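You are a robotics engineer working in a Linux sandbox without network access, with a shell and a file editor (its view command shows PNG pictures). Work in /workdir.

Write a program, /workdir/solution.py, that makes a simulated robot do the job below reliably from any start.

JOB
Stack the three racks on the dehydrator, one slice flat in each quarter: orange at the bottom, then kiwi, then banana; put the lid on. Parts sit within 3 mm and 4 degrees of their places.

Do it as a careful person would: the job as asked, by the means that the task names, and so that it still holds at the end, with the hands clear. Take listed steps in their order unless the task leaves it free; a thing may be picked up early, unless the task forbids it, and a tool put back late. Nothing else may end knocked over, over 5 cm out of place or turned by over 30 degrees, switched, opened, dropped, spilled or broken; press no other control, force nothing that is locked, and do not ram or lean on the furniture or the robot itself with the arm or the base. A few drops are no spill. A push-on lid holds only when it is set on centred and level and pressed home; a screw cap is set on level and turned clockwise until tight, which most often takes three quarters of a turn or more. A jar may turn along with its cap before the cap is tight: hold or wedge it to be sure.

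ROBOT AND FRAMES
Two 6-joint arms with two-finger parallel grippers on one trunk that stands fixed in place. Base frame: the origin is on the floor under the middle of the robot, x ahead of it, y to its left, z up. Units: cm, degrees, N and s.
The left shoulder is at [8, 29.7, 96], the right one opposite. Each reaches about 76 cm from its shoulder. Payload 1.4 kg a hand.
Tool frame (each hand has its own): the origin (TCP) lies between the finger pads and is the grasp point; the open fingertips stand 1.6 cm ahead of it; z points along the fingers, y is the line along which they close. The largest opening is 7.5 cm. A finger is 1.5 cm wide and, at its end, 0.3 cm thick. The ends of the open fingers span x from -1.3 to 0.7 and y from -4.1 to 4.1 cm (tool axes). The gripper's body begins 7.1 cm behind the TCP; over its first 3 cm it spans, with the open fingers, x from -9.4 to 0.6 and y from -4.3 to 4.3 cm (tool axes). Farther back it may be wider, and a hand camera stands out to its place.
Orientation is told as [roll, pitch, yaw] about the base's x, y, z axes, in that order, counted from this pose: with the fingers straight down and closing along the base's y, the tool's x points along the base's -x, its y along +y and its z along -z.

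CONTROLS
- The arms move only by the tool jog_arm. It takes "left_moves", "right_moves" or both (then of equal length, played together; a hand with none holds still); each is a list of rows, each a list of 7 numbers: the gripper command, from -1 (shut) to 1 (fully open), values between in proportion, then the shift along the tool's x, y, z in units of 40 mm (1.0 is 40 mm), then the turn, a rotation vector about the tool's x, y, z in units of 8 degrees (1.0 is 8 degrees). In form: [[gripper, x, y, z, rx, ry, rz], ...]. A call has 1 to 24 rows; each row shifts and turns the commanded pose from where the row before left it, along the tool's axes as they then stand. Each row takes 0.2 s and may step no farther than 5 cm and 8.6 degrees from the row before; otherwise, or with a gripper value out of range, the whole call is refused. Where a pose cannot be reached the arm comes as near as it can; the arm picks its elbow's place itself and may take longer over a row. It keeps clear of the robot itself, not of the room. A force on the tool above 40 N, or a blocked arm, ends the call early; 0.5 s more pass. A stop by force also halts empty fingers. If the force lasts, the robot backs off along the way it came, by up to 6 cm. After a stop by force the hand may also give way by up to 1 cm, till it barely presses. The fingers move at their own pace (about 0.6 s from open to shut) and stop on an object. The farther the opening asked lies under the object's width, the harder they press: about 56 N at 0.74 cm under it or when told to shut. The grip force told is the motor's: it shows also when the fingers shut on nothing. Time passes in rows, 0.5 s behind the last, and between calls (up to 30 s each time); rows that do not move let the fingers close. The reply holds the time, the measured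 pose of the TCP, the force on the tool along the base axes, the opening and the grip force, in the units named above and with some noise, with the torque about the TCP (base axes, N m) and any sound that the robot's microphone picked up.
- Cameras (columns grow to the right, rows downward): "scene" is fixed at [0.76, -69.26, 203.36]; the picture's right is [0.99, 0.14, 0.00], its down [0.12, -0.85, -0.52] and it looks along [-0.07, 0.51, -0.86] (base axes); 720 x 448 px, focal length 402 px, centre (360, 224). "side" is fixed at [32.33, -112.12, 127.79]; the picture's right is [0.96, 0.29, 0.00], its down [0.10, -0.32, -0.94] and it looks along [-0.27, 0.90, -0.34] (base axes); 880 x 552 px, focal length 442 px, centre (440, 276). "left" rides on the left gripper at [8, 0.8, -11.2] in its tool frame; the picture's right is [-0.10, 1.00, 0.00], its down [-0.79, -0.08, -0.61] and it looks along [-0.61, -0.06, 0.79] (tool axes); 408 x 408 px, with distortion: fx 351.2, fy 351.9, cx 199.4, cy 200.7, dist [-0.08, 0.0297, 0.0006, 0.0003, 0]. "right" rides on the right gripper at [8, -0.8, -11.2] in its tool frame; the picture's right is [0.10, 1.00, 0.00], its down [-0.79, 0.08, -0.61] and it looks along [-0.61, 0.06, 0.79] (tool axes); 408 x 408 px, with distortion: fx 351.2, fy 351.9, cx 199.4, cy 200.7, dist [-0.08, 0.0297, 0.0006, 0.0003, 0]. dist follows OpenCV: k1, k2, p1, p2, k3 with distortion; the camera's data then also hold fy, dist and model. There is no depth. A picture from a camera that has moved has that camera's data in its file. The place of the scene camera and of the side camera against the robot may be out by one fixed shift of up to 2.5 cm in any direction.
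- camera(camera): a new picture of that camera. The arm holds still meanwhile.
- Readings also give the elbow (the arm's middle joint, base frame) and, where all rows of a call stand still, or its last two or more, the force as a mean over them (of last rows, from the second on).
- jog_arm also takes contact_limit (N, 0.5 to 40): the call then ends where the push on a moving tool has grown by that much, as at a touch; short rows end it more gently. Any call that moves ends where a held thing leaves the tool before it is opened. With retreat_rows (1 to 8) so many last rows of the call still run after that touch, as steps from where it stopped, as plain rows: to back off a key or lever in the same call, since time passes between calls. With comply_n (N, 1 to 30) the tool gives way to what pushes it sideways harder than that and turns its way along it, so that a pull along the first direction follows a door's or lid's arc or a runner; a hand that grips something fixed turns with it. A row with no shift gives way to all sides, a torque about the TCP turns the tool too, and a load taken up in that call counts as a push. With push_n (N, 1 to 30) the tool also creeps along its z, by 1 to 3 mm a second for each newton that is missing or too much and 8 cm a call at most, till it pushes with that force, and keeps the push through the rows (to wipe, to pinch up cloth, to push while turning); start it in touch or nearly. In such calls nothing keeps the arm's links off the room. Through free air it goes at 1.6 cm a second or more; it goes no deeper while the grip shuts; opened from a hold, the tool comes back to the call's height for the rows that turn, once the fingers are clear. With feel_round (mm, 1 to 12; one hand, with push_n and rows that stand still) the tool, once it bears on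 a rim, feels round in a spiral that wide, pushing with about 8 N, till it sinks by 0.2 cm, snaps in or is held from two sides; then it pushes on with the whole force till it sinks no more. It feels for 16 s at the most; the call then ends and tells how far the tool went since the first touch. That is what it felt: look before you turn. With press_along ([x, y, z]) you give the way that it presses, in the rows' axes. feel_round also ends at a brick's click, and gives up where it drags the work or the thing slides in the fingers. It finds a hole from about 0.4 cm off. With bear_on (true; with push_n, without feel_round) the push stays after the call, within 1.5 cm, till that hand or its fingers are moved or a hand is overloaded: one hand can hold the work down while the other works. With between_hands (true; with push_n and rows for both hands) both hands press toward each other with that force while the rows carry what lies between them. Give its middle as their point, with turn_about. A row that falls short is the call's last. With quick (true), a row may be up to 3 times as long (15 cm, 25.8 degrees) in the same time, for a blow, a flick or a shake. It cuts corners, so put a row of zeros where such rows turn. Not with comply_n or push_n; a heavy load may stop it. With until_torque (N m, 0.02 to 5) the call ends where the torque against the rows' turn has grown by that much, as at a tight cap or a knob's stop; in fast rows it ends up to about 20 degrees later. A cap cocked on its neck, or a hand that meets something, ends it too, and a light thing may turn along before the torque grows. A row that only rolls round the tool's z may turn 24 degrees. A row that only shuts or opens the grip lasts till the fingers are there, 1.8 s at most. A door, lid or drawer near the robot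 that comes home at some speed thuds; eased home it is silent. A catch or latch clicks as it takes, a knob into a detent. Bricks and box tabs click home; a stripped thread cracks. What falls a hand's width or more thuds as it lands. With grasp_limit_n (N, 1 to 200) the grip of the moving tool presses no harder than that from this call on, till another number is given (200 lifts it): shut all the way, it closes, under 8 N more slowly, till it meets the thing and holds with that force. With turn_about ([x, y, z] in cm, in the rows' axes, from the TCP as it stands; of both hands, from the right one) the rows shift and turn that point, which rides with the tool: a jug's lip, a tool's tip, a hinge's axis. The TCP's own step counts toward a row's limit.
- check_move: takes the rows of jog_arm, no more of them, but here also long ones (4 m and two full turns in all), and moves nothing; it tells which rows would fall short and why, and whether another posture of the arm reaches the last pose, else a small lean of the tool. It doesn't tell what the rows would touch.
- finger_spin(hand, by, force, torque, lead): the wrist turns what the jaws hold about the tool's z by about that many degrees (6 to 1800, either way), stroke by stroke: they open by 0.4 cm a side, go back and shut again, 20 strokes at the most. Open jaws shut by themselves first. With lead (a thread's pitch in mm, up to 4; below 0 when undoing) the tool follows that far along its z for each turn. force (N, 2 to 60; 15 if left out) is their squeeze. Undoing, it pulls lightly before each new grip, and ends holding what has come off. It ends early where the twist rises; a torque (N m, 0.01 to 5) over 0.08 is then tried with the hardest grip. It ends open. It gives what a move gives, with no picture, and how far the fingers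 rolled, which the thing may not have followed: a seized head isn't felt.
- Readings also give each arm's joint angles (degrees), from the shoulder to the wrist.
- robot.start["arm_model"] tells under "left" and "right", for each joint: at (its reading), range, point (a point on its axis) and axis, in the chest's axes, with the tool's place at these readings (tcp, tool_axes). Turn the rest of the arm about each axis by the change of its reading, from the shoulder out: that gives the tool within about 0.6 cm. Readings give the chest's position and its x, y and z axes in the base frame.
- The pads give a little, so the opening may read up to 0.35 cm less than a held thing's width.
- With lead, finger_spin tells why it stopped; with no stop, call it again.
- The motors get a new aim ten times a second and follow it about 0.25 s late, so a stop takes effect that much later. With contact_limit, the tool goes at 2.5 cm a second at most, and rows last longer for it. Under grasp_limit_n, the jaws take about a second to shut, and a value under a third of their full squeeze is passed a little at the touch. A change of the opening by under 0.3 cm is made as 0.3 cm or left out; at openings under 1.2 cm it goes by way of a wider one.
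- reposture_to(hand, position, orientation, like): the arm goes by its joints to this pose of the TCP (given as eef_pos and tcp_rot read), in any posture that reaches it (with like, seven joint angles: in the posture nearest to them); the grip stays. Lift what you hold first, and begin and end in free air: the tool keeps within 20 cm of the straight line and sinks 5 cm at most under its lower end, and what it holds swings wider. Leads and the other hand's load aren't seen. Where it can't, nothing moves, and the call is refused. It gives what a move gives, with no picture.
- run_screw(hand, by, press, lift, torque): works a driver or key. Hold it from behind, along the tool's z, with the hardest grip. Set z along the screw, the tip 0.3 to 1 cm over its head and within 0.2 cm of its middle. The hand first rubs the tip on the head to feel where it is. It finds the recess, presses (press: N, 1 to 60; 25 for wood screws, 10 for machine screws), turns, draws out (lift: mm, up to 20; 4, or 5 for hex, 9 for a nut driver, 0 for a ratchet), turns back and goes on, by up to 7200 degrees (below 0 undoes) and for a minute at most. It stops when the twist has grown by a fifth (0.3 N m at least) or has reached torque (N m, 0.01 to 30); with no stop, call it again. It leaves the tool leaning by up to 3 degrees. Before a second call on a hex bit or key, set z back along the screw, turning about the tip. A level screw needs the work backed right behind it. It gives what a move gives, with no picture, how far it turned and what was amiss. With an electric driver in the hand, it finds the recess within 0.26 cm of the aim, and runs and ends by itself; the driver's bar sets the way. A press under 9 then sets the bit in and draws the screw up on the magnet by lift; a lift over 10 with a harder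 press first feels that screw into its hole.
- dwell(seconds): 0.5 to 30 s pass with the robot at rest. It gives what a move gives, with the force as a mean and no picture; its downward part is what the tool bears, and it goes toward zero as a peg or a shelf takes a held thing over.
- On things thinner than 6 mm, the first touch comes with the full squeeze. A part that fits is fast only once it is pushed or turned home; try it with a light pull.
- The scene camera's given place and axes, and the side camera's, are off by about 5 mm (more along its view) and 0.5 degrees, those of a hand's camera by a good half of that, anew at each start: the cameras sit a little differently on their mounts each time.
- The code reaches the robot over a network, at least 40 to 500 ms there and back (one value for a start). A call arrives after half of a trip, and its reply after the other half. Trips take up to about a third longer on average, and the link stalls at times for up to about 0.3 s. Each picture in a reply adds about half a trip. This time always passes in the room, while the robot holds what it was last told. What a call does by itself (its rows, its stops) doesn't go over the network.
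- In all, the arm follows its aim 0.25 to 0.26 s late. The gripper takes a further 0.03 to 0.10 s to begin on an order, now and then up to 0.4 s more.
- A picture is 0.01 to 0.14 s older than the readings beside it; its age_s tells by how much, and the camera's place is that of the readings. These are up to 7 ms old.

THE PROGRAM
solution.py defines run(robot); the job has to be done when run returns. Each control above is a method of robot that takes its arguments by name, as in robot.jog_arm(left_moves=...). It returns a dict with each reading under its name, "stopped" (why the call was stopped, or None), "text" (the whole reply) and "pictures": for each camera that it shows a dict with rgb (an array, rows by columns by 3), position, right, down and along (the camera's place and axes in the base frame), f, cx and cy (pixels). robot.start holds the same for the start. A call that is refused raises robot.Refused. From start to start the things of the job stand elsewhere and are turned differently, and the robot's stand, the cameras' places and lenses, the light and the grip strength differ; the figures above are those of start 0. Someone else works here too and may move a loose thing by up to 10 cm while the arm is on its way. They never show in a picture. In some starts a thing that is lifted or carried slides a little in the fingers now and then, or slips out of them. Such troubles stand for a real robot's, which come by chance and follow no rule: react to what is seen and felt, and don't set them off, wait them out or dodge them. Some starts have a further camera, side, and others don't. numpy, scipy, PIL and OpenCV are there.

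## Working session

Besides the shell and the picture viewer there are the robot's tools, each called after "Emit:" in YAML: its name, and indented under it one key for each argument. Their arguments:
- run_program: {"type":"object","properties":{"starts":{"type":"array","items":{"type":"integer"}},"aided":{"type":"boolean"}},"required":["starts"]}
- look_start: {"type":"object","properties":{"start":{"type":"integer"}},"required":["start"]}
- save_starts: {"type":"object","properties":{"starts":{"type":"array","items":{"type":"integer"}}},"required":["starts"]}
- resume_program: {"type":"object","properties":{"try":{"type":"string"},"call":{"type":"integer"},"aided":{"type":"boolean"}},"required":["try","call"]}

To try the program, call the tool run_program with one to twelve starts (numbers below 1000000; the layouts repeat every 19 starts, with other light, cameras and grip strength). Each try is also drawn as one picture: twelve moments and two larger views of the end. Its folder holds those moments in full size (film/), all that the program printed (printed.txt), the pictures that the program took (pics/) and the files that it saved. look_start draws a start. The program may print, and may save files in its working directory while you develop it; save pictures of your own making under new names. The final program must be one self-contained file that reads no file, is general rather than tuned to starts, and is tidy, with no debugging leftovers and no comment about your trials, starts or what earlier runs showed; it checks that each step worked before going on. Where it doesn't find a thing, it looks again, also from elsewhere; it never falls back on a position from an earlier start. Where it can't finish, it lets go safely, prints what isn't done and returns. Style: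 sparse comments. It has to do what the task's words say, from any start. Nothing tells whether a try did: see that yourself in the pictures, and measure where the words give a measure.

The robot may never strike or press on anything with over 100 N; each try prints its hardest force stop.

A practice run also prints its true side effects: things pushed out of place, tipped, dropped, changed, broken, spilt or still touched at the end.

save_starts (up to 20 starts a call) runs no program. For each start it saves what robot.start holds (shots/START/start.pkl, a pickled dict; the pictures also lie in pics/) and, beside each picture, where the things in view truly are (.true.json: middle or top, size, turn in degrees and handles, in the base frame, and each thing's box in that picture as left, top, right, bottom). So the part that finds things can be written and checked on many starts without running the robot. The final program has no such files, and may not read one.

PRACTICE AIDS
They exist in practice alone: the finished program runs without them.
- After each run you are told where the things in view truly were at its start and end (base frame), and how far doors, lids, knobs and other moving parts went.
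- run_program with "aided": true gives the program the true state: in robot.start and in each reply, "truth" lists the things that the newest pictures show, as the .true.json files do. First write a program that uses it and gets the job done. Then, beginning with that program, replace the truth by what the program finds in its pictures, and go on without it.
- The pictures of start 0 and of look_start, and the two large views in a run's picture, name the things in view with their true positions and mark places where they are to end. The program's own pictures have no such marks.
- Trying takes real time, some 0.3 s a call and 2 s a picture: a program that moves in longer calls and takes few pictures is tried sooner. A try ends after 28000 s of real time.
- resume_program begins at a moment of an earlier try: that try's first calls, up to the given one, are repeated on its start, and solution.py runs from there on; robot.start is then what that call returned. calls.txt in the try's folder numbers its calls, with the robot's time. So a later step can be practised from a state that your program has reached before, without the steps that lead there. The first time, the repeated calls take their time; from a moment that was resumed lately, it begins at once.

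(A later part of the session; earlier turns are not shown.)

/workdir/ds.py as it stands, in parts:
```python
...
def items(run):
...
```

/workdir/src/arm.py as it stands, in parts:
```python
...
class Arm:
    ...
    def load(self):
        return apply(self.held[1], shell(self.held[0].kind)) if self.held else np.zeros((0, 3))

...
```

```bash
cd /workdir && cat src/see.py src/models.py src/parts.py
```

```text
# ---------------------------------------------------------------- pictures

EDGE, LINE, BORDER = 0, 1, 2


def smooth(image, spread):
    return cv2.GaussianBlur(image.astype(np.float32), (0, 0), spread, borderType=cv2.BORDER_CONSTANT)


def correlate(image, kernel):
    return cv2.filter2D(image, -1, kernel.astype(np.float32), borderType=cv2.BORDER_CONSTANT)


class View:
    """A picture with its lens, the camera's pose in the room and the pixels that show the room."""

    def __init__(self, picture, frame, cast=1):
        self.rgb = np.asarray(picture["rgb"], np.float32) / cast
        self.gray = self.rgb.mean(axis=2)
        self.focal = np.array([picture["f"], picture.get("fy", picture["f"])], float)
        self.centre = np.array([picture["cx"], picture["cy"]], float)
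        self.dist = np.array(picture.get("dist", np.zeros(5)), float)
        self.frame = frame
        self.free = np.zeros(self.gray.shape, np.uint8)
        self.free[2:-2, 2:-2] = 1

    def pixels(self, points):
        """Pixels of points given in the camera's axes."""
        flat = np.clip(points[..., :2] / np.maximum(points[..., 2:], 0.1), -3, 3)
        x, y = flat[..., 0], flat[..., 1]
        k1, k2, p1, p2, k3 = self.dist
        r2 = x * x + y * y
        gain = 1 + r2 * (k1 + r2 * (k2 + r2 * k3))
        bent = np.stack([x * gain + 2 * p1 * x * y + p2 * (r2 + 2 * x * x),
                         y * gain + p1 * (r2 + 2 * y * y) + 2 * p2 * x * y], axis=-1)
        return bent * self.focal + self.centre

    def sample(self, image, pixels):
        grid = pixels.reshape(len(pixels), -1, 2).astype(np.float32)
        mode = cv2.INTER_NEAREST if image.dtype == np.uint8 else cv2.INTER_LINEAR
        out = cv2.remap(image, grid[..., 0], grid[..., 1], mode)
        return out.reshape(pixels.shape[:-1] + image.shape[2:])

    def shows(self, points):
        return bool(self.sample(self.free, self.pixels(apply(inv(self.frame), points))[None]).all())

    def colours(self, points):
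        """The colours of those points of the room that are in view."""
        spots = self.pixels(apply(inv(self.frame), points))[None]
        return self.sample(self.rgb, spots)[self.sample(self.free, spots) > 0]

    def darkness(self, points, least=-0.3, most=0.3):
        """For each trial, how much darker its first set of points is than the sets beside it."""
        spots = self.pixels(points)
        shown, gray = self.sample(self.free, spots).all(axis=1), self.sample(self.gray, spots)
        return (np.clip((gray[:, 1:].mean(axis=1) - gray[:, 0]) / (gray.mean(axis=1) + 10), least, most) * shown).sum(axis=1)

    def grain(self, local, steps, spread):
        """A grid on a part's face, and the fine changes of brightness over it."""
        grid = np.stack(np.broadcast_arrays(steps[:, None], steps, 0.0), axis=-1)
        spots = self.pixels(apply(local, grid))
        logs, shown = np.log(self.sample(self.gray, spots) + 10), self.sample(self.free, spots)
        return grid, np.clip(logs - smooth(logs * shown, spread) / (smooth(shown, spread) + 1e-3), -0.3, 0.3) * shown

    def hide(self, points, margin=3):
        """Masks the convex hull of points given in the camera's axes."""
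        hull = cv2.convexHull(np.round(self.pixels(points)).astype(np.int32))
        self.free = self.free.copy()
        cv2.fillConvexPoly(self.free, hull, 0)
        cv2.polylines(self.free, [hull], True, 0, 2 * margin + 1)

    def hide_slice(self, fruit, frame):
        rims = [circle(fruit.radius + 0.15, z) for z in (0, -fruit.origin)]
        self.hide(apply(inv(self.frame) @ frame, np.vstack(rims)))


def marks(points, across, kind=EDGE, width=0.0, along=None):
    """Rows of point, direction across (to the brighter side), direction along, kind and width."""
    points = np.atleast_2d(points)
    across = np.broadcast_to(across, points.shape)
    along = np.cross(UP, across) if along is None else np.broadcast_to(along, points.shape)
    return np.column_stack([points, across, along, np.full(len(points), kind), np.full(len(points), width)])


def fourfold(rows):
    spins = [turn(90 * k).T for k in range(4)]
    return np.vstack([np.column_stack([rows[:, :3] @ s, rows[:, 3:6] @ s, rows[:, 6:9] @ s, rows[:, 9:]])
                      for s in spins])


def square_marks(half, z, outward, kind=EDGE, span=None, count=14):
    span = half - 0.5 if span is None else span
    points = [[half, y, z] for y in np.linspace(-span, span, count)]
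    return fourfold(marks(points, [outward, 0.0, 0.0], kind))


def square_grid(steps, z=0.0):
    return np.array([[x, y, z] for x in steps for y in steps])


def circle(radius, z, count=24):
    angles = np.arange(count) * 2 * math.pi / count
    return np.column_stack([radius * np.cos(angles), radius * np.sin(angles), np.full(count, z)])


def trace(view, local, rows, reach, limit=None):
    """Searches across each mark. Gives the normals, the pixels found, their contrast and what was in view."""
    points = rows[:, :3]
    here = view.pixels(apply(local, points))
    along = view.pixels(apply(local, points + 0.1 * rows[:, 6:9])) - here
    along /= np.linalg.norm(along, axis=1, keepdims=True) + 1e-9
    normal = along[:, ::-1] * [1, -1]
    scale = 10 * np.sum(normal * (view.pixels(apply(local, points + 0.1 * rows[:, 3:6])) - here), axis=1)
    normal *= np.where(scale < 0, -1, 1)[:, None]
    scale = np.abs(scale)
    kind = rows[:, 9]
    gap = np.where(kind == LINE, np.maximum(rows[:, 10] * scale, 1.8), 1.25)
    steps = np.arange(-reach - 0.5, reach + 0.6, 0.5)
    offsets = steps[None, :, None] + gap[:, None, None] * np.array([-0.8, -0.35, 0, 0.35, 0.8])
    spots = here[:, None, None] + offsets[..., None] * normal[:, None, None]
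    shown = view.sample(view.free, spots).all(axis=2)
    taps = sum(view.sample(view.rgb, spots + t * along[:, None, None]) for t in (-0.8, 0, 0.8)) / 3
    before, middle, after = taps[:, :, 0], taps[:, :, 1:-1].mean(axis=2), taps[:, :, -1]
    step = (after - before).mean(axis=2)
    dip = (after + before - 2 * middle).mean(axis=2) / 2
    change = np.sqrt(((after - before) ** 2).mean(axis=2))
    level = (after + before).mean(axis=(1, 2)) / 2 + 15
    answer = np.choose(kind.astype(int)[:, None], [step, dip, change]) / level[:, None]
    peaks = np.zeros_like(shown)
    peaks[:, 1:-1] = (answer[:, 1:-1] >= answer[:, :-2]) & (answer[:, 1:-1] > answer[:, 2:])
    if limit is not None:
        peaks &= np.abs(steps) <= np.maximum(limit * scale, 1)[:, None]
    merit = np.where(peaks & shown, answer * np.exp(-0.4 * (steps / reach) ** 2), 0)
    best = np.clip(merit.argmax(axis=1), 1, len(steps) - 2)
    left, top, right = (answer[np.arange(len(rows)), best + k] for k in (-1, 0, 1))
    offset = steps[best] + 0.25 * np.clip((right - left) / np.maximum(2 * top - left - right, 1e-6), -1, 1)
    contrast = np.where(merit.max(axis=1) > 0, top, 0)
    visible = shown[:, len(steps) // 2] & ((kind != LINE) | (rows[:, 10] * scale > 0.9))
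    return normal, here + offset[:, None] * normal, contrast * visible, visible


def nudge(frame, twist):
    return frame @ pose(rot(twist[3:]), twist[:3])


def twist_between(a, b):
    step = inv(a) @ b
    return np.concatenate([step[:3, 3], rotvec(step[:3, :3])])


class Fit:
    """The pose of a thing in a camera's axes, refined on the marks of its model."""

    def __init__(self, view, local, slack_cm=2.0, slack_deg=4.0):
        self.view, self.local, self.guess = view, local, local
        self.prior = np.diag(np.concatenate([np.full(3, slack_cm), np.radians(slack_deg) * np.ones(3)]) ** -2.0)
        self.info = np.zeros((6, 6))
        self.share, self.count = 0.0, 0

    @property
    def eye(self):
        return inv(self.local)[:3, 3]

    @property
    def frame(self):
        return self.view.frame @ self.local

    def turned(self, degrees):
        """The same fit, told for the part turned about its upright."""
        spin = np.kron(np.eye(2), turn(degrees))
        self.local, self.info = self.local @ pose(turn(degrees)), spin.T @ self.info @ spin
        return self

    def turned_toward(self, yaw, period):
        spin = yaw - heading(self.frame[:3, 0])
        return self.turned(spin - wrap(spin, period))

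    def refine(self, rows, reach, limit=None, faint=0.06, uneven=0.0):
        """Searches `reach` pixels and `limit` cm round each mark; the part may differ from its model by `uneven` cm."""
        if not len(rows):
            self.share, self.count = 0.0, 0
            return self
        normal, found, contrast, visible = trace(self.view, self.local, rows, reach, limit)
        keep = contrast > faint
        points, normal, found = rows[keep, :3], normal[keep], found[keep]
        trust = np.minimum(contrast[keep] / (2.5 * faint), 1.0)

        def misfit(local):
            return np.sum(normal * (self.view.pixels(apply(local, points)) - found), axis=1)

        uneven *= self.view.focal[0] / self.local[2, 3]
        for spread in np.geomspace(max(reach / 2, 0.6, uneven), max(reach / 6, 0.5, uneven), 5):
            error = misfit(self.local)
            slope = np.column_stack([(misfit(nudge(self.local, d)) - error) / 1e-4 for d in np.eye(6) * 1e-4])
            weight = trust / (1 + (error / spread) ** 2) ** 2
            weight *= min(1.0, 60 / max(weight.sum(), 1)) / spread ** 2
            self.info = slope.T @ (slope * weight[:, None])
            pull = slope.T @ (weight * error) + self.prior @ twist_between(self.guess, self.local)
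            self.local = nudge(self.local, -np.linalg.solve(self.info + self.prior, pull))
        self.count = int(np.sum(np.abs(misfit(self.local)) < math.hypot(0.9, uneven)))
        self.share = self.count / max(int(visible.sum()), 1)
        return self


# ---------------------------------------------------------------- the hand as its camera sees it

FINGER_BACK = np.array([[0.65, 0, 1.6], [-0.42, 0, 1.6], [-3.8, 0, -3.26]])
FINGER_FRONT = np.array([[0.65, 0.3, 1.6], [0.65, 0.74, -0.95], [0.65, 2.1, -4.1]])


def finger(points, gap, side):
    return (np.asarray(points, float) + [0, gap / 2, 0]) * [1, side, 1]


def finger_marks(gap):
    rows = []
    for side in (-1, 1):
        for outline, outward in ((FINGER_BACK, -side), (FINGER_FRONT, side)):
            corners = finger(outline, gap, side)
            for a, b in zip(corners, corners[1:]):
                rows.append(marks(np.linspace(a, b, 10)[1:-1], [0.0, outward, 0.0], EDGE, along=b - a))
        rows.append(marks(finger([[0.65, y, 1.6] for y in (0.1, 0.15, 0.2)], gap, side), UP, EDGE, along=[0, 1, 0]))
    return np.vstack(rows)


def hide_hand(view, mount, gap, margin=3):
    to_camera = inv(mount)
    for side in (-1, 1):
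        tip = [*FINGER_BACK, *FINGER_FRONT[:2]]
        root = [FINGER_BACK[2], [-6, 0, -6.3], *FINGER_FRONT[1:], [0.65, 3.1, -6.3]]
        for part in (tip, root):
            view.hide(apply(to_camera, finger(part, gap, side)), margin)
    view.hide(apply(to_camera, [[0.65, y, z] for y in (-8, 0, 8) for z in (-6.0, -9.0)]), margin)


def find_mount(pictures, mount, gap):
    """The camera's true place on the hand, from the outline of the fingers."""
    brightest = np.max([picture["rgb"] for picture in pictures], axis=0)
    view = View({**pictures[0], "rgb": brightest}, mount)
    view.rgb = np.minimum(view.rgb, 1.1 * np.percentile(view.gray[:140], 50))
    fit = Fit(view, inv(mount), 0.6, 0.3)
    for reach in (32, 20, 10, 5, 2.5):
        fit.refine(finger_marks(gap), reach)
    return inv(fit.local), fit.share


# ---------------------------------------------------------------- the parts and how each is measured

HALF = 9.0


def block(half_x, half_y, top, x=0.0, y=0.0, radius=0.0, floor=False):
    """An upright solid with a rounded rectangle for its outline. The fingertips may come close to a floor."""
    return [x, y, half_x, half_y, radius, top, floor]


def fence(half_x, half_y, thickness, top):
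    t = thickness / 2
    return [solid for s in (-1, 1) for solid in (block(t, half_y, top, x=s * (half_x - t)),
                                                  block(half_x, t, top, y=s * (half_y - t)))]


def hue(rgb):
    logs = np.log(rgb + 0.01)
    return logs[..., :2] - logs[..., 1:]


def tone(rgb):
    rgb = np.maximum(rgb, 0)
    return np.concatenate([hue(rgb), 0.5 * np.log(rgb[..., 1:2] + 0.01)], axis=-1)


def in_sight(points, eye, walls=None, post=None):
    """Which floor points neither a square wall (half, height) nor a central post (radius, height) hides."""
    flat = points[:, :2]
    run = (eye[:2] - flat) / max(eye[2], 0.1)
    seen = np.ones(len(points), bool)
    if walls:
        seen &= np.abs(flat + run * walls[1]).max(axis=1) < walls[0]
    if post:
        for height in np.linspace(0, post[1], 9):
            seen &= np.linalg.norm(flat + run * height, axis=1) > post[0]
    return seen


class Base:
    """Its origin is the middle of the dark plate."""

    name, origin, top, period, pattern = "dehydrator", 7.33, 1.17, 90, 8.8
    solids = [block(HALF, HALF, 0, floor=True), *fence(HALF, HALF, 0.4, top)]

    @staticmethod
    def shade(x, y):
        return np.where(np.maximum(abs(x), abs(y)) < 7.5, 0.3, 1.0)

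    @staticmethod
    def marks(eye, rings, outline=False):
        rows = [marks(circle(1.4 + 0.762 * k, 0, 12 + 3 * k), circle(1, 0, 12 + 3 * k), LINE, 0.37) for k in range(rings)]
        rows = np.vstack(rows + outline * [square_marks(7.5, 0, 1)])
        return rows[in_sight(rows, eye, walls=(8.55, 1.17))]

    @staticmethod
    def lock(view, local):
        """Moves a pose on to the middle of the rings, and to the distance that their size tells."""
        grid, grain = view.grain(local, np.arange(-80, 81) * 0.1, 4)
        best = -math.inf, local
        for scale in np.geomspace(0.62, 1.6, 25):
            out = np.linalg.norm(grid[28:-28, 28:-28], axis=-1) / scale
            score = correlate(grain, -np.cos(2 * math.pi * (out - 1.4) / 0.762) * (abs(out - 2.16) < 1.14)) / scale ** 2
            if score.max() > best[0]:
                best = score.max(), pose(local[:3, :3], apply(local, grid.reshape(-1, 3)[score.argmax()]) / scale)
        return best[1]

    @classmethod
    def measure(cls, view, guess):
        fit = Fit(view, cls.lock(view, inv(view.frame) @ guess), 3, 6)
        for count in (2, 3, 4, 6, 8):
            fit.refine(cls.marks(fit.eye, count), 5, limit=0.3)
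        edge = np.array([square_marks(half, 0, 1, span=7)[:, :3] for half in (7.3, 7.7)])
        yaws = np.arange(-15, 15.1, 0.5)
        yaw = yaws[view.darkness(np.array([apply(fit.local @ pose(turn(yaw)), edge) for yaw in yaws])).argmax()]
        fit = Fit(view, fit.local @ pose(turn(yaw)), 3, 6)
        for reach in (4, 2, 1.5):
            fit.refine(cls.marks(fit.eye, 8, outline=True), reach, limit=0.3)
        return fit if fit.share > 0.7 and fit.count > 80 else None

    @staticmethod
    def cast(fit):
        """The colour of white in this picture, judged by the slate-grey plate."""
        plate = np.vstack([circle(radius, 0, 30) for radius in np.arange(0.5, 7, 0.15)])
        colour = fit.view.colours(apply(fit.frame, plate)).mean(axis=0) / [0.975, 1, 1.067]
        return (colour / colour[1]).astype(np.float32)


class Rack:
    """Its origin is the middle of the top of the floor."""

    name, origin, top, period, pattern = "rack", 0.4, 3.6, 90, 6.8
    post, pitch = (1.3, 2.65), 0.7
    width, spare, ease, bite, squeeze, hold = 2.6, 2.9, 0.6, 1.3, 30, 0.6
    quarters = square_grid([-4.38, 4.38])
    lattice = square_grid(np.arange(-10.5, 11) * pitch)
    solids = [block(HALF, HALF, 0, floor=True), *fence(HALF, HALF, 0.4, top), *fence(HALF, HALF, 0.9, 0.6),
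              block(HALF, 0.13, 0.4), block(0.13, HALF, 0.4), block(0, 0, post[1], radius=post[0])]

    @staticmethod
    def shade(x, y):
        return np.where((np.hypot(x, y) < 1.5) | (np.minimum(abs(x), abs(y)) < 0.25), 0.6, 1.0)

    @classmethod
    def holes(cls, eye):
        points = cls.lattice
        seen = in_sight(points, eye, walls=(7.8, 0.7), post=(1.6, 3.0))
        run = (eye[:2] - points[:, :2]) / max(eye[2], 0.1)
        for height in (0, 0.25, 0.5):
            seen &= np.abs(points[:, :2] + run * height).min(axis=1) > 0.33
        return points[seen]

    @staticmethod
    def marks(holes):
        return np.vstack([marks(holes, across, LINE, 0.33) for across in np.eye(3)[:2]])

    @classmethod
    def lock(cls, view, local):
        """Moves a pose on to the lattice of holes where that shows best; its origin then lies in that patch."""
        grid, grain = view.grain(local, np.arange(-56, 57) * cls.pitch / 4, 2)
        best = -1, local
        for yaw in range(-9, 10, 3):
            angles = np.moveaxis(grid @ turn(yaw), -1, 0)[:2] * 2 * math.pi / cls.pitch
            waves = np.array([smooth(grain * np.cos(a), 7) + 1j * smooth(grain * np.sin(a), 7) for a in angles])
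            strength = abs(waves).min(axis=0)
            i, j = np.unravel_index(strength.argmax(), strength.shape)
            if strength[i, j] > best[0]:
                crossing = np.angle(waves[:, i, j]) + 2 * math.pi * np.round(angles[:, i, j] / (2 * math.pi))
                best = strength[i, j], local @ pose(turn(yaw)) @ pose(None, [*crossing * cls.pitch / (2 * math.pi), 0])
        return best

    @classmethod
    def centred(cls, view, local, expected):
        """Shifts a pose by whole holes to where the ribs, the hub and the frame show best."""
        shifts = square_grid(np.arange(-11, 12) * cls.pitch)

        def contrast(dark, beside, *bounds):
            return view.darkness(apply(local, shifts[:, None, None] + np.stack([dark, *beside])), *bounds)

        ribs = fourfold(marks([[k * cls.pitch, 0, 0.2] for k in range(3, 12)], [0.0, 1.0, 0.0]))
        score = contrast(ribs[:, :3], [ribs[:, :3] * [1, 1, 0] + side * cls.pitch * ribs[:, 3:6] for side in (-1, 1)])
        ring = circle(1, 0, 36)
        ring[:, 2] = np.where(ring @ inv(local)[:3, 3] < cls.post[0], cls.post[1], 0)
        score += contrast(ring, [ring * [radius, radius, 1] for radius in (1.45, 1.6, 1.75, 1.9)])
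        edge = square_marks(8.1, 0.6, 1, span=7, count=41)
        score += contrast(edge[:, :3] - edge[:, 3:6] / 4, [edge[:, :3] + edge[:, 3:6] / 4]) / 4
        # Shadows can pass for ribs, but not for the crisp edges of the frame and the hub.
        score = 0.4 * score + contrast(ring * [1.22, 1.22, 1], [ring * [1.38, 1.38, 1]], 0, 0.2)
        score += contrast(edge[::2, :3] - 0.08 * edge[::2, 3:6], [edge[::2, :3] + 0.08 * edge[::2, 3:6]], -0.2, 0.2)
        score += 1.5 * (np.linalg.norm((shifts - apply(inv(local), expected))[:, :2], axis=1) < 0.3)
        return score.max(), local @ pose(None, shifts[score.argmax()])

    @classmethod
    def measure(cls, view, guess):
        strength, local = cls.lock(view, inv(view.frame) @ guess)
        if strength < 0.008:
            return None
        fit = Fit(view, local, 1, 4)
        for radius in (1.8, 2.6, 3.6, 5, 7):
            fit.refine(cls.marks(cls.lattice[np.linalg.norm(cls.lattice, axis=1) < radius]), 5, limit=0.3)
        likeness, local = cls.centred(view, fit.local, apply(inv(view.frame), guess[:3, 3]))
        fit = Fit(view, local, 1, 4)
        for reach in (4, 3, 2):
            fit.refine(cls.marks(cls.holes(fit.eye)), reach, limit=0.3)
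        fit.lead = strength, likeness
        return fit if likeness > 7.5 and fit.share > 0.6 and fit.count > 60 else None


class Lid:
    """Its origin is the middle of the top of the plate."""

    name, origin, top, period, pattern = "lid", 1.45, 0.0, 30, 7.5
    post, inner, outer = (1.46, 2.4), 3.18, 6.65
    width, spare, ease, bite, squeeze, hold = 2.92, 2.6, 0.6, 1.5, 30, 0.8
    solids = [block(HALF, HALF, 0, floor=True), block(0, 0, post[1], radius=post[0])]

    @classmethod
    def shade(cls, x, y):
        out = np.hypot(x, y)
        aside = out * np.radians(abs(wrap(np.degrees(np.arctan2(y, x)), 30)))
        return np.select([out < 1.5, (out > cls.inner) & (out < cls.outer) & (aside < 0.16)], [0.7, 0.5], 1.0)

    @classmethod
    def marks(cls, eye):
        rows = []
        for out in circle(1, 0, 12):
            rows.append(marks(np.outer(np.linspace(cls.inner + 0.4, cls.outer - 0.4, 6), out), np.cross(UP, out), LINE, 0.3))
            rows += [marks(out * cls.inner, -out, EDGE), marks(out * cls.outer, out, EDGE)]
        rows = np.vstack(rows)
        return rows[in_sight(rows, eye, post=(1.9, 2.6))]

    @classmethod
    def measure(cls, view, guess):
        fit = Fit(view, inv(view.frame) @ guess, 1.5, 4)
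        for reach in (14, 8, 5, 3, 2):
            fit.refine(cls.marks(fit.eye), reach, limit=0.9, faint=0.08)
        if fit.share < 0.7 or fit.count < 30:
            return None

        def outline(degrees):
            bands = np.array([square_marks(half, 0, 1, span=8, count=33)[:, :3] for half in (8.5, 10.2)])
            spots = view.pixels(apply(fit.local @ pose(turn(degrees)), bands))
            inside, outside = tone(view.sample(view.rgb, spots) / 255)
            steps = (outside - inside)[view.sample(view.free, spots).all(axis=0)]
            return np.linalg.norm(steps.sum(axis=0)) / (len(steps) + 10)

        fit.lead = [outline(d) for d in (0, 30, -30)]
        return fit.turned(max((0, 30, -30), key=outline))


class Tray:
    """Its origin lies on the table under its middle."""

    name, floor = "tray", 0.5

    def __init__(self, half_x, half_y):
        self.half = np.array([half_x, half_y])
        self.solids = [block(half_x, half_y, self.floor, floor=True), *fence(half_x, half_y, 0.9, 1.1)]

    @staticmethod
    def colour(rgb):
        red, green = np.moveaxis(hue(rgb), -1, 0)
        return (red < -0.09) & (green < -0.05)


class Fruit:
    """A kind of slice. Its origin is the middle of the upper face."""

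    spare = 1.1

    def __init__(self, name, radius, thickness, ease, bite, squeeze, hue, leeway, flesh=None):
        self.name, self.radius, self.origin, self.flesh = name, radius, thickness, flesh
        self.width, self.ease, self.bite, self.squeeze, self.hold = 2 * radius, ease, bite, squeeze, 0.5 - thickness
        self.hue, self.leeway = np.array(hue), np.array(leeway)
        self.solids = [block(0, 0, 0, radius=radius)]

    def marks(self, eye, gap):
        """The edge of the flesh inside the peel, or else the outline of the whole slice."""
        out = circle(1, 0, 48)
        rim = out * [1, gap / self.width, 1]
        if self.flesh:
            return marks(self.flesh[0] * rim, -out)
        return marks(self.radius * rim - np.outer(out @ eye > self.radius, (self.origin - 0.1) * UP), -out, BORDER)

    def measure(self, view, guess, gap=None):
        """With a gap, the slice is held: squashed along its y, and free to swing about it."""
        tinted = copy.copy(view)
        if self.flesh:
            tinted.rgb = np.maximum(view.rgb @ np.float32(self.flesh[1]), 0)[..., None].repeat(3, axis=2)
        else:
            tinted.rgb = 100 + tone(smooth(view.rgb, 0.7) / 255 + 0.06) * np.float32([100, 100, 30])
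        fit = Fit(tinted, inv(view.frame) @ guess, [1, 1, 0.4], [0.5, 4 if gap else 0.5, 0.5])
        for reach, limit in ((14, 0.7), (8, 0.4), (5, 0.25), (4, 0.2)):
            fit.refine(self.marks(fit.eye, gap or self.width), reach, limit=limit, faint=0.03, uneven=0.03 * self.radius)
        return fit if fit.share > 0.65 and fit.count >= 16 else None


ORANGE = Fruit("orange", 2.75, 1.1, 0.42, 0.45, 1.5, (0.27, 0.55), (0.18, 0.25), flesh=(2.585, (0, 1, 0)))
KIWI = Fruit("kiwi", 2.3, 1.1, 0.32, 0.6, 1.0, (-0.22, 0.85), (0.15, 0.42), flesh=(2.18, (-0.6, 1.6, -0.8)))
BANANA = Fruit("banana", 1.65, 1.3, 0.33, 0.47, 1.0, (0.03, 0.18), (0.12, 0.2))
FRUITS = (ORANGE, KIWI, BANANA)
```

View /workdir/start0/pics/000_side.png

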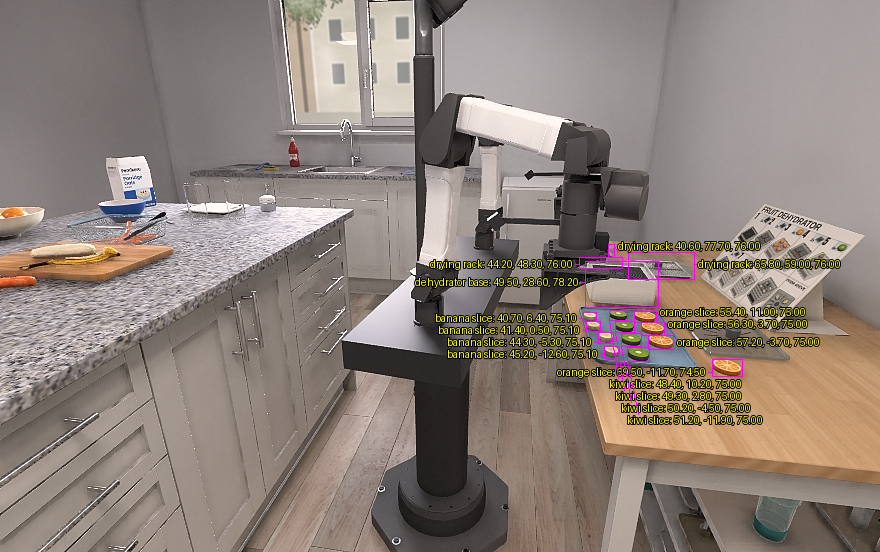

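```bash
cd /workdir && cat rep.py fin.py g2.py ck.py ed.py | head -120; ls runs | tail -12; df -h /workdir | tail -1
```

```text
import sys,re,glob,itertools
run=int(sys.argv[1])
for d in sorted(glob.glob('runs/%03d_start*'%run),key=lambda d:int(d.split('start')[1])):
    if len(sys.argv)>2 and d.split('start')[1] not in sys.argv[2:]: continue
    L=open(d+'/notes.txt').read().split('\n'); out=[]
    for l in L:
        w=l.split()
        if len(w)<4: continue
        if w[3]=='MOVE': out.append(w[4][0]+w[5][0].upper()+w[8]+('' if w[-1]=='True' else 's'))
        elif w[3]=='PULL': out.append('PULL'+w[4][0])
        elif w[3]=='TROUBLE': out.append('{%s %s %s}'%(w[0][1:],w[2][:-1],' '.join(x for x in w[4:] if x not in('the','slice','its','can','be','to'))))
        elif w[3] in('DONE','GAVE','Traceback'): out.append('<%s>'%l)
        elif w[3] in('forget','unseen','moved','askew'): out.append('(%s %s %s)'%(w[3],w[4][0],w[2][:-1]))
    out=[k+('x%d'%n if n>1 else '') for k,n in((k,len(list(g))) for k,g in itertools.groupby(out))]
    print(d[5:],' '.join(out)[:1100])
from tools import *
import sys
def turn2(d): c,s=np.cos(np.radians(d)),np.sin(np.radians(d)); return np.array([[c,-s],[s,c]])
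def final(run):
    L=pickle.load(open(rundir(run)+'/log.pkl','rb')); T=[r['truth'] for n,k,r in L if r.get('truth')]
    last=T[-1]; base=[t for TT in T for t in TT if 'base' in t['name']][-1]; B=np.array(base['centre'][:2]); R=turn2(-base['yaw'])
    on=[t for t in last if np.hypot(*(t['centre'][:2]-B))<9]
    racks=sorted([t for t in on if 'rack' in t['name']],key=lambda t:t['centre'][2]); out=[]
    lids=[t for TT in T for t in TT if 'lid' in t['name']]
    for t in racks+lids[-1:]:
        d=R@(t['centre'][:2]-B)*10; s='%s%.1f(%.0f,%.0f,%.0fd,t%d)'%(t['name'].split()[-1][0].upper(),t['centre'][2],*d,(t['yaw']-base['yaw']+45)%90-45,t['tilt'])
        for u in on:
            if 'slice' in u['name'] and -2<u['centre'][2]-t['centre'][2]<1:
                s+=' %s%.1f/%.1f'%(u['name'][0],10*np.hypot(*(abs(turn2(-t['yaw'])@(np.array(u['centre'][:2])-t['centre'][:2]))-4.38)),10*np.hypot(*(abs(R@(u['centre'][:2]-B))-4.38)))+('t%d'%u['tilt'] if u['tilt'] else '')
        out.append(s)
    return ' | '.join(out)
if __name__=='__main__':
    r=int(sys.argv[1])
    for s in sys.argv[2:] or sorted(int(d.split('start')[1]) for d in glob.glob('runs/%03d_start*'%r)): print(s,final((r,int(s))))
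import sys,glob,pickle,numpy as np
np.set_printoptions(precision=2,suppress=True,linewidth=200)
rows=[]
for run in sys.argv[1:]:
  for d in sorted(glob.glob('runs/%03d_start*'%int(run))):
    L=pickle.load(open(d+'/log.pkl','rb'))
    for i,(n,k,r) in enumerate(L):
        if n=='jog_arm' and k.get('grasp_limit_n',200)<10:
            h='left' if 'left_moves' in k else 'right'; g=lambda x:(x[h+'_finger_gap'],x[h+'_grasp_force'])
            nx=[l[2] for l in L[i+1:i+5] if l[0]=='jog_arm'][:2]
            rows.append((round((k[h+'_moves'][0][0]+1)*3.75,2),d[5:],i,round(r['time']-L[i-1][2]['time'],1),g(L[i-1][2])[0],g(r),*map(g,nx),'left' if 'left the' in str(r['stopped'])+str(nx[0]['stopped']) else ''))
for ask in sorted({r[0] for r in rows}):
    R=[r for r in rows if r[0]==ask]; print('ask',ask,len(R),'gap',np.percentile([r[5][0] for r in R],[5,25,50,75,95]),'force',np.percentile([r[5][1] for r in R],[5,25,50,75,95]),'dt',np.percentile([r[3] for r in R],[5,50,95]))
    med=np.median([r[5][0] for r in R])
    for r in R:
        if r[5][0]<med-.12 or r[5][1]>6: print('   ',*r[1:])
import os,sys,pickle
sys.path.insert(0,'/workdir')
import solution as S
from solution import *
S.note=lambda *a: None
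def load_ck(path):
    S.NAMES['robot']=None
    return S.Loader(open(path,'rb')).load()
def sub(f,a,b,n=1):
    f=f if '/' in f else 'src/'+f+('' if f.endswith('.py') else '.py')
    s=open(f).read(); assert s.count(a)>=1,(f,a); open(f,'w').write(s.replace(a,b) if n==0 else s.replace(a,b,n))
023_start15
023_start16
023_start4
023_start6
024_start0
024_start10
024_start12
024_start14
024_start3
024_start4
024_start6
024_start7
/dev/vda        252G  4.5G   77G   6% /
```

```bash
cd /workdir && python3 g2.py 23 24 2>&1 | cut -c1-150 | head -70; python3 rep.py 24 | cut -c1-900
```

```text
ask 2.83 31 gap [2.81 2.88 3.01 3.04 3.08] force [0.7 1.1 1.6 3.  3.5] dt [1.2  1.5  1.85]
    023_start13 280 1.3 3.6 (2.86, 2.6) (2.86, 3.1) (2.86, 2.6) 
    023_start15 279 2.0 3.59 (2.81, 3.1) (2.81, 3.1) (2.81, 2.7) left
    023_start15 317 1.5 3.59 (2.86, 3.6) (2.86, 2.7) (2.86, 3.2) 
    024_start0 301 1.9 3.58 (2.82, 3.1) (2.82, 2.6) (2.82, 2.7) left
    024_start14 639 1.3 3.59 (2.86, 3.2) (2.86, 2.8) (2.86, 2.7) 
    024_start7 354 1.7 3.6 (2.82, 10.4) (2.73, 5.1) (2.73, 5.0) left
    024_start7 376 1.8 3.63 (2.85, 3.1) (2.85, 3.4) (2.85, 2.8) left
    024_start7 433 1.6 3.6 (2.79, 3.3) (2.79, 3.4) (2.79, 3.7) left
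ask 4.0 58 gap [3.96 4.17 4.32 4.34 4.36] force [0.37 0.7  0.9  1.38 2.43] dt [1.2  1.5  2.23]
    023_start15 178 2.1 4.86 (4.06, 2.9) (4.06, 2.9) (4.06, 2.5) 
    023_start15 215 1.5 4.89 (4.13, 2.3) (4.13, 1.9) (4.13, 2.2) 
    023_start15 231 1.7 4.94 (4.16, 1.3) (4.16, 1.2) (4.16, 1.6) 
    023_start16 175 1.8 4.9 (4.1, 1.2) (4.1, 1.6) (4.1, 1.3) 
    023_start16 193 1.4 4.9 (4.14, 1.6) (4.14, 1.7) (4.14, 1.4) 
    023_start16 229 2.0 4.98 (4.03, 2.6) (4.03, 2.0) (4.03, 1.8) left
    024_start10 440 2.4 4.88 (4.16, 1.4) (4.16, 1.1) (4.16, 1.1) 
    024_start10 483 1.9 4.98 (3.96, 2.4) (3.96, 2.2) (3.96, 1.8) left
    024_start10 616 2.2 4.95 (3.89, 2.2) (3.93, 3.2) (3.93, 2.5) left
    024_start10 646 2.2 4.95 (3.89, 2.4) (3.89, 3.1) (3.89, 2.7) left
    024_start10 682 2.9 4.95 (3.99, 0.4) (3.99, 0.9) (3.99, 0.8) left
    024_start10 709 2.1 4.88 (3.93, 1.0) (3.93, 1.4) (3.93, 1.4) left
    024_start14 298 1.7 4.89 (4.08, 1.4) (4.08, 1.8) (4.08, 2.0) 
    024_start14 390 1.8 4.89 (4.08, 1.6) (4.08, 1.8) (4.08, 1.9) 
    024_start4 246 1.4 4.93 (4.18, 1.6) (4.18, 2.1) (4.18, 2.2) 
    024_start6 393 1.2 4.88 (4.14, 2.0) (4.14, 1.9) (4.14, 1.9) 
    024_start7 237 1.2 4.93 (4.19, 2.9) (4.15, 2.2) (4.15, 2.1) 
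ask 5.05 126 gap [5.07 5.27 5.31 5.34 5.38] force [0.3  1.5  2.1  3.27 4.2 ] dt [1.2 1.4 1.7]
    023_start12 108 1.3 5.92 (5.06, 6.5) (5.07, 6.9) (5.07, 6.7) 
    023_start13 92 1.2 5.94 (5.1, 8.0) (5.12, 21.2) (5.09, 16.2) left
    023_start6 200 1.2 5.96 (5.11, 7.3) (5.11, 8.6) (5.11, 7.8) 
    024_start10 237 1.7 5.97 (5.12, 6.2) (5.02, 0.0) (5.02, 0.1) left
    024_start12 252 1.8 5.94 (4.94, 43.1) (5.01, 0.0) (5.01, 0.1) left
    024_start12 302 2.3 5.95 (5.07, 0.1) (5.07, 0.1) (5.07, 0.0) left
    024_start12 315 1.3 5.97 (5.07, 0.0) (5.07, 0.1) (5.07, 0.1) 
    024_start12 336 1.3 5.97 (4.97, 0.1) (4.97, 0.1) (4.97, 0.2) 
    024_start12 352 1.4 5.97 (5.07, 0.0) (5.07, 0.0) (5.07, 0.0) 
    024_start12 392 1.2 5.95 (5.07, 0.1) (5.07, 0.0) (5.07, 0.1) 
    024_start12 440 1.4 5.93 (4.91, 0.1) (4.91, 0.1) (4.91, 0.1) 
    024_start14 234 1.5 5.97 (5.1, 8.3) (5.1, 7.6) (5.1, 8.1) 
024_start0 rL12 oL28 oL32 oL28 oR44s (unseen o p38) oL24 rL28 kL24 kL28 kL24 kL32 PULLr rL28 bL24 bL20 bL28 bL12 bL24 PULLl lL56s lL20 <[434 779 p100] DONE>
024_start3 rL28 oR32 oL24 oL36x18 <[480 692 p88] GAVE UP too many tries failed>
024_start4 rL20 {67 p26 left arm was stopped on way} rL16 oL28x2 oL24 oL0 PULLr rL28 kL4 kL28 kL24 kL20 kL0 PULLr rL28 {315 p75 left arm has no free way} rL28 {332 p78 left arm has no free way} rL28 {347 p81 left arm has no free way} rL28 (moved r p84) {357 p84 rack lies elsewhere} rL36 {367 p86 left arm has no free way} rL32 {385 p89 left arm has no free way} rL32 {401 p92 left arm has no free way} rL32 {417 p95 left arm has no free way} rL32 {433 p98 left arm has no free way} <[437 773 p98] GAVE UP too many tries failed>
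024_start6 rL20 oL36 (unseen o p29) oR40s oL36 oL32x3 oR28s oL32 oL24 (unseen o p54) (unseen a p57) oR32s oL32 rL20 kL28 kL24 (forget b p74) kL36 kR28s {380 p80 kiwi could not lifted} kR28s (unseen a p84) (forget b p89) kL32 (unseen k p123) {501 p126 kiwi is gone from place} (forget b p128) kL28 (unseen k p162) {586 p165 kiwi is gone from place} (forget b p167) kL32 (unseen k p201) {671 p204 kiwi is gone from place} (forget b p206) kL32 (unseen k p240) {757 p243 kiwi is gone from place} (forget b p245) kL28 (unseen k p279) {842 p282 kiwi is gone from place} (forget b p284) kL28 (unseen k p318) {927 p321 kiwi is gone from place} (forget b p323) kL32 (unseen k p357) {1012 p360 kiwi is gone from place} (forget b p362) kL32 (unseen k p396) {1097 p399 kiwi is gone from place} (forget b p401) kL28 (unseen k p435) {1182 p438 kiwi is gone from place} (forget b p440) kL32 (unseen k p474) {1267 p4
024_start7 rL16 oL36 oL32x2 oR28s (unseen o p38) oL24 rL36 kL24 kL28 kL16 kL32 PULLr rL28 bL16 bL28 (unseen b p75) bL16 bL28x3 bL36 lR52s lL28 <[516 804 p104] DONE>
024_start10 PULLdx3 rL24 oR28 oL32 oR36 oL36 oL12 oL36x2 {241 p57 orange could not lifted} oL8 oL36x4 oR28 (forget b p77) rL28 kL36 {399 p83 left arm was stopped on way} kL36 kR32 kL28 kR36 kL16 kL36 kL40 {549 p103 kiwi could not lifted} {554 p103 left arm has no free way} {555 p103 left arm has no free way} kL36 (moved r p120) {593 p120 kiwi lies elsewhere} kL24 {601 p121 left arm was stopped on way} kL16 kL28 {638 p126 fingers missed kiwi} kL36 (moved r p127) kL36 {668 p130 left arm was stopped on way} kL36x2 {697 p135 kiwi lies elsewhere} kL36 (moved r p137) kL36 {722 p139 kiwi lies elsewhere} <[722 1319 p139] GAVE UP too many tries failed>
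024_start12 PULLdx2 rL28 oR28 oL28 oR36 oL36x2 oL40 (unseen o p50) oR40s {256 p54 orange could not lifted} oL40 oL36 {307 p59 fingers missed orange} oL36 {320 p60 fingers missed orange} oL40 (unseen o p61) {341 p64 fingers missed orange} oL40 (unseen o p65) {357 p66 fingers missed orange} oR40 (unseen o p67) {381 p70 fingers missed orange} oL36 {397 p71 fingers missed orange} oL40 (unseen o p72) {409 p73 left arm was stopped on way} oL28 oR36 {445 p78 fingers missed orange} oL40 (unseen o p79) oL40x2 (unseen o p86) <[509 785 p89] GAVE UP too many tries failed>
024_start14 rL24 oL36 oR36 oL24 oR44s oL36x3 oR16s oL32 (forget b p53) rL24 kL24 kL8 kL28x2 kL36 kR12s kL28 {415 p81 left arm was stopped} kL28 {446 p84 left arm was stopped} kL28 PULLr rL28 {506 p94 left arm was stopped on way} rL28 bL24 bL20x2 bL28 bL32 bL40 lR56s lL32 <[704 1129 p129] DONE>
```

```bash
cd /workdir && cat src/exp10.py src/exp12.py src/exp13.py | cut -c1-220; cat runs/024_start10/printed.txt | head; ls runs/024_start10 | grep -v '^p[0-9]' | grep -v '^ck' | head -20
```

```text
def EXP(job):
    job.survey(); checkpoint(job)
    def g(o, rows=2, **k):
        arm.opening = o
        s = arm.send([arm.aim] * rows, **k)
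        return '%.2f/%.1f%s' % (arm.gap, arm.reply[arm.hand + '_grasp_force'], '!' if s else '')
    plans = {BANANA: ((3.27, 2.95), (3.2, 2.88), (3.14, 2.82), (3.65, 2.92)), KIWI: ((4.5, 4.18), (4.4, 4.08)), ORANGE: ((5.6, 5.28), (5.5, 5.18))}
    for fruit, ways in plans.items():
      for (pre, ask), part in zip(ways, sorted(job.all(fruit), key=lambda p: -p.centre[1])):
        arm = job.nearer_arm(part.centre)
        m = Planner(job).merits(arm, part, part) - abs(LEANS - 12)[:, None] / 30
        i, j = np.unravel_index(m.argmax(), m.shape); yaw, lean = YAWS[j], LEANS[i]
        try: job.approach(arm, part, backed(grasp_on(fruit, part.frame, yaw, lean), 6), fruit.width + 1.1)
        except Trouble as t: note('TROUBLE', t); continue
        goal = grasp_on(fruit, part.likely, yaw, lean)
        job.reach(arm, backed(goal, 1.8), 0.2); job.reach(arm, goal, 0.12, step=0.6)
        out = []
        for n in range(6 if fruit is BANANA else 3):
            a = g(pre, 1); b = g(ask, 2); out.append(a[:4] + '>' + b)
            if n == 0:
                s = arm.move(shifted(goal, 6 * UP), shifted(goal, 2 * UP), step=3, rest=1)
                out.append('up%s%s' % ('!' if s else '', truth_near(part.frame, fruit)['centre'][2]))
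                arm.move(shifted(goal, 0.1 * UP), step=0.8, rest=1)
            g(fruit.width + 0.8, 1)
        note('GRIP', fruit.name[0], arm.hand[0], pre, ask, *out)
        arm.move(backed(goal, 4))

def EXP(job):
    job.survey(); checkpoint(job)
    rng = np.random.default_rng(1)
    def g(o, n=1):
        arm.opening = o
        s = arm.send([arm.aim] * n)
        return '%.2f/%.1f%s' % (arm.gap, arm.reply[arm.hand + '_grasp_force'], '!' if s else '')
    for fruit, depths in ((BANANA, (0.25, 0.3, 0.35)), (KIWI, (0.25, 0.35)), (ORANGE, (0.25, 0.35))):
      for depth, part in zip(depths, sorted(job.all(fruit), key=lambda p: -p.centre[1])):
        arm = job.nearer_arm(part.centre + [0, 6, 0])
        m = Planner(job).merits(arm, part, part) - abs(LEANS - 12)[:, None] / 30
        i, j = np.unravel_index(m.argmax(), m.shape); yaw, lean = YAWS[j], LEANS[i]
        try: job.approach(arm, part, backed(grasp_on(fruit, part.frame, yaw, lean), 6), fruit.width + 1.1)
        except Trouble as t: note('TROUBLE', t); continue
        goal = grasp_on(fruit, part.likely, yaw, lean)
        job.reach(arm, backed(goal, 1.8), 0.2); job.reach(arm, goal, 0.12, step=0.6)
        out = []; land = fruit.width - depth
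        for n in range(10 if fruit is BANANA else 5):
            g(land + 0.75); a = g(land + 0.3); b = g(land + 0.09, 2); c = g(land + 0.09); out.append(a[:4] + '>' + b + ('>' + c if c[:4] != b[:4] else c[4:]))
            if n == 0:
                s = arm.move(shifted(goal, 8 * UP), shifted(goal, 2 * UP), step=3.3, rest=1)
                out.append('up%s%s' % ('!' if s else '', truth_near(part.frame, fruit)['centre'][2]))
                arm.move(shifted(goal, 0.1 * UP), step=0.8, rest=1)
            g(fruit.width + 0.6)
            arm.opening = fruit.width + 1.1; arm.move(goal @ pose(None, [0, rng.uniform(-.25, .25), 0]), rest=1)
        note('GRIP', fruit.name[0], depth, arm.hand[0], lean, *out)
        arm.move(backed(goal, 4))

def EXP(job):
    arm = job.left
    def g(o, f=None, n=2):
        arm.opening = o
        s = arm.send([arm.aim] * n, **({'grasp_limit_n': f} if f else {}))
        return '%.2f' % arm.gap
    for f in (200, 1):
        for seq in ((3.65, 3.45, 3.15), (3.65, 3.4, 3.1), (3.65, 3.35, 3.05), (3.65, 3.55, 3.5, 3.48, 3.46, 3.25, 3.2, 3.18, 3.16), (3.65, 3.1), (3.65, 3.17)):
            out = []
            for n in range(7):
                g(4.4, 200); out.append('>'.join([g(seq[0])] + [g(o, f) for o in seq[1:]]))
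            note(f, seq, '\n   ', *out)
gave up too many tries failed
calls.txt
film
film.png
log.pkl
meas.pkl
notes.txt
pics
printed.txt
solution.py
```

```bash
cd /workdir && cat > g3.py <<'E'
import sys,pickle,numpy as np
L=pickle.load(open('runs/%s/log.pkl'%sys.argv[1],'rb'))
for i in range(int(sys.argv[2]),int(sys.argv[3])):
    n,k,r=L[i]
    if n!='jog_arm': print(i,n); continue
    h='left' if 'left_moves' in k else 'right'
    print(i,h[0],len(k[h+'_moves']),round((k[h+'_moves'][0][0]+1)*3.75,2),{a:b for a,b in k.items() if 'moves' not in a},'t',r['time'],r[h+'_eef_pos'],'gap',r[h+'_finger_gap'],r[h+'_grasp_force'],r[h+'_ft_force'],str(r['stopped'])[:110])
E
python3 g3.py 024_start10 234 241; python3 g3.py 023_start13 90 96;  python3 g3.py 024_start7 352 357; python3 g3.py 024_start14 232 237; python3 g3.py 024_start10 544 550
```

```text
234 l 4 6.6 {} t 445.6 [51.46, 2.52, 85.09] gap 6.57 0.1 [-1.4, 0.6, 0.1] None
235 l 2 6.6 {} t 446.8 [51.41, 2.45, 85.04] gap 6.57 0.0 [-1.4, 0.5, -0.5] None
236 l 2 5.92 {'grasp_limit_n': 200} t 448.2 [51.4, 2.43, 85.05] gap 5.97 0.0 [0.4, 0.2, -0.4] None
237 l 2 5.05 {'grasp_limit_n': 1.5} t 449.9 [51.4, 2.43, 85.06] gap 5.12 6.2 [-0.6, -0.6, -0.2] None
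238 l 2 5.05 {} t 451.2 [51.48, 2.38, 86.34] gap 5.02 0.0 [-0.7, 1.5, 0.0] stopped in row 2 (left hand): the held thing left the tool; the commanded pose is now the measured one
239 l 1 5.05 {} t 452.3 [51.49, 2.38, 86.33] gap 5.02 0.1 [-0.4, 0.1, 0.3] None
240 l 1 5.05 {} t 453.3 [51.49, 2.38, 86.33] gap 5.02 0.0 [-1.4, -0.8, -0.6] None
90 l 5 6.6 {} t 180.8 [45.03, 4.77, 76.86] gap 6.64 0.1 [-0.8, 0.5, 0.5] None
91 l 2 5.92 {'grasp_limit_n': 200} t 182.1 [45.14, 4.63, 76.96] gap 5.94 0.0 [-0.6, 0.4, 0.2] None
92 l 2 5.05 {'grasp_limit_n': 1.5} t 183.3 [45.17, 4.65, 76.92] gap 5.1 8.0 [-0.2, -0.7, -0.1] None
93 l 2 5.05 {} t 184.1 [45.08, 4.67, 77.42] gap 5.12 21.2 [-0.2, 0.3, -1.0] stopped in row 2 (left hand): the held thing left the tool; the commanded pose is now the measured one
94 l 1 5.05 {} t 185.4 [45.12, 4.6, 79.2] gap 5.09 16.2 [0.2, -0.5, -0.5] None
95 l 2 5.05 {} t 186.5 [45.11, 4.7, 81.47] gap 5.17 5.4 [0.6, -1.3, -0.2] None
352 l 2 4.4 {} t 566.6 [49.78, 15.41, 91.35] gap 4.4 0.0 [-1.7, 0.6, 0.0] None
353 l 2 3.63 {'grasp_limit_n': 200} t 567.6 [49.76, 15.32, 91.36] gap 3.6 0.0 [0.3, 0.2, 0.5] None
354 l 2 2.83 {'grasp_limit_n': 1.0} t 569.3 [49.76, 15.36, 91.32] gap 2.82 10.4 [1.3, -0.3, 2.2] None
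355 l 2 2.83 {} t 569.8 [49.76, 15.37, 91.37] gap 2.73 5.1 [-1.1, 0.0, -0.7] stopped in row 1 (left hand): the held thing left the tool; the commanded pose is now the measured one
356 l 1 2.83 {} t 570.6 [49.81, 15.39, 92.54] gap 2.73 5.0 [-0.1, -0.2, -1.5] None
232 r 4 6.6 {} t 400.1 [51.83, -27.79, 77.07] gap 6.56 0.1 [-1.3, 0.2, 0.5] None
233 r 2 5.92 {'grasp_limit_n': 200} t 401.3 [51.77, -27.78, 76.91] gap 5.97 0.0 [0.5, 0.0, -0.4] None
234 r 2 5.05 {'grasp_limit_n': 1.5} t 402.8 [51.88, -27.81, 77.01] gap 5.1 8.3 [-0.6, -0.7, 1.5] None
235 r 2 5.05 {} t 403.8 [51.8, -27.79, 78.22] gap 5.1 7.6 [-0.2, -0.8, -1.4] None
236 r 11 5.05 {} t 406.7 [53.75, -8.56, 82.14] gap 5.1 8.1 [-1.2, 0.0, 0.7] None
544 l 2 4.92 {'grasp_limit_n': 200} t 998.5 [56.7, -8.53, 77.62] gap 4.92 0.1 [-0.7, -2.2, 9.1] None
545 l 2 4.0 {'grasp_limit_n': 1.0} t 1000.7 [56.69, -8.52, 77.6] gap 4.36 0.7 [-2.1, 1.8, 5.6] None
546 l 2 4.0 {} t 1002.2 [55.95, -8.3, 78.0] gap 3.96 0.1 [-1.9, 1.5, 0.0] stopped in row 2 (left hand): the held thing left the tool; the commanded pose is now the measured one
547 l 1 4.0 {} t 1003.2 [55.95, -8.35, 78.1] gap 3.96 0.0 [-1.5, 0.8, -0.1] None
548 l 1 4.0 {} t 1004.2 [55.95, -8.35, 78.1] gap 3.96 0.0 [-0.5, -0.3, 0.8] None
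549 l 1 4.0 {} t 1005.2 [55.95, -8.35, 78.1] gap 3.96 0.1 [-0.6, 1.2, 0.2] None
```

```bash
cd /workdir && grep -l 'GRIP' runs/*/notes.txt | tr '\n' ' '; echo; grep -h 'GRIP o' runs/02*/notes.txt runs/019*/notes.txt | cut -d' ' -f4- | cut -c1-200 | head -40
```

```text
runs/017_start16/notes.txt runs/017_start2/notes.txt runs/017_start5/notes.txt runs/020_start16/notes.txt runs/020_start2/notes.txt runs/020_start4/notes.txt runs/020_start8/notes.txt runs/020_start9/notes.txt runs/022_start13/notes.txt runs/022_start16/notes.txt runs/022_start2/notes.txt runs/022_start9/notes.txt 
GRIP o 0.25 l 12 5.57>5.30/1.6/1.8 up77.1 5.60>5.33/1.4/1.5 5.54>5.28/2.5/2.9 5.58>5.31/1.8/1.0 5.50>5.50/0.0/0.0
GRIP o 0.35 l 12 5.42>5.22/4.8!/4.9 up77.1 5.42>5.22/4.6!/4.4 5.42>5.22/5.4!/4.2 5.42>5.22/4.9!/4.7 5.42>5.22/4.6/4.2
GRIP o 0.35 l 28 5.51>5.24/3.0!/3.2 up77.1 5.43>5.21/3.0/3.2 5.43>5.21/3.7/3.8 5.51>5.24/3.1!/2.7 5.43>5.21/3.2/3.0
GRIP o 0.25 l 12 5.59>5.33/2.1!/2.8 up77.2 5.54>5.30/3.7/3.1 5.50>5.50/0.0/0.0 5.50>5.50/0.0/0.1 5.50>5.50/0.1/0.0
GRIP o 0.35 l 12 5.50>5.28/4.3/4.4 up77.2 5.47>5.18/7.1/6.9 5.50>5.21/6.6/6.7 5.42>5.23/5.7/6.3 5.45>5.23/5.4/5.6
GRIP o 0.25 l 12 5.59>5.33/2.1!>5.34/2.2 up77.1 5.54>5.29/2.4>5.30/2.3 5.60>5.34/2.4!/2.1 5.54>5.29/3.2/3.4 5.59>5.33/2.2!/2.6
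GRIP o 0.35 l 12 5.43>5.20/3.6/3.6 up77.2 5.40>5.40/0.1/0.1 5.40>5.40/0.1/0.1 5.40>5.40/0.1/0.0 5.40>5.40/0.0/0.1
```

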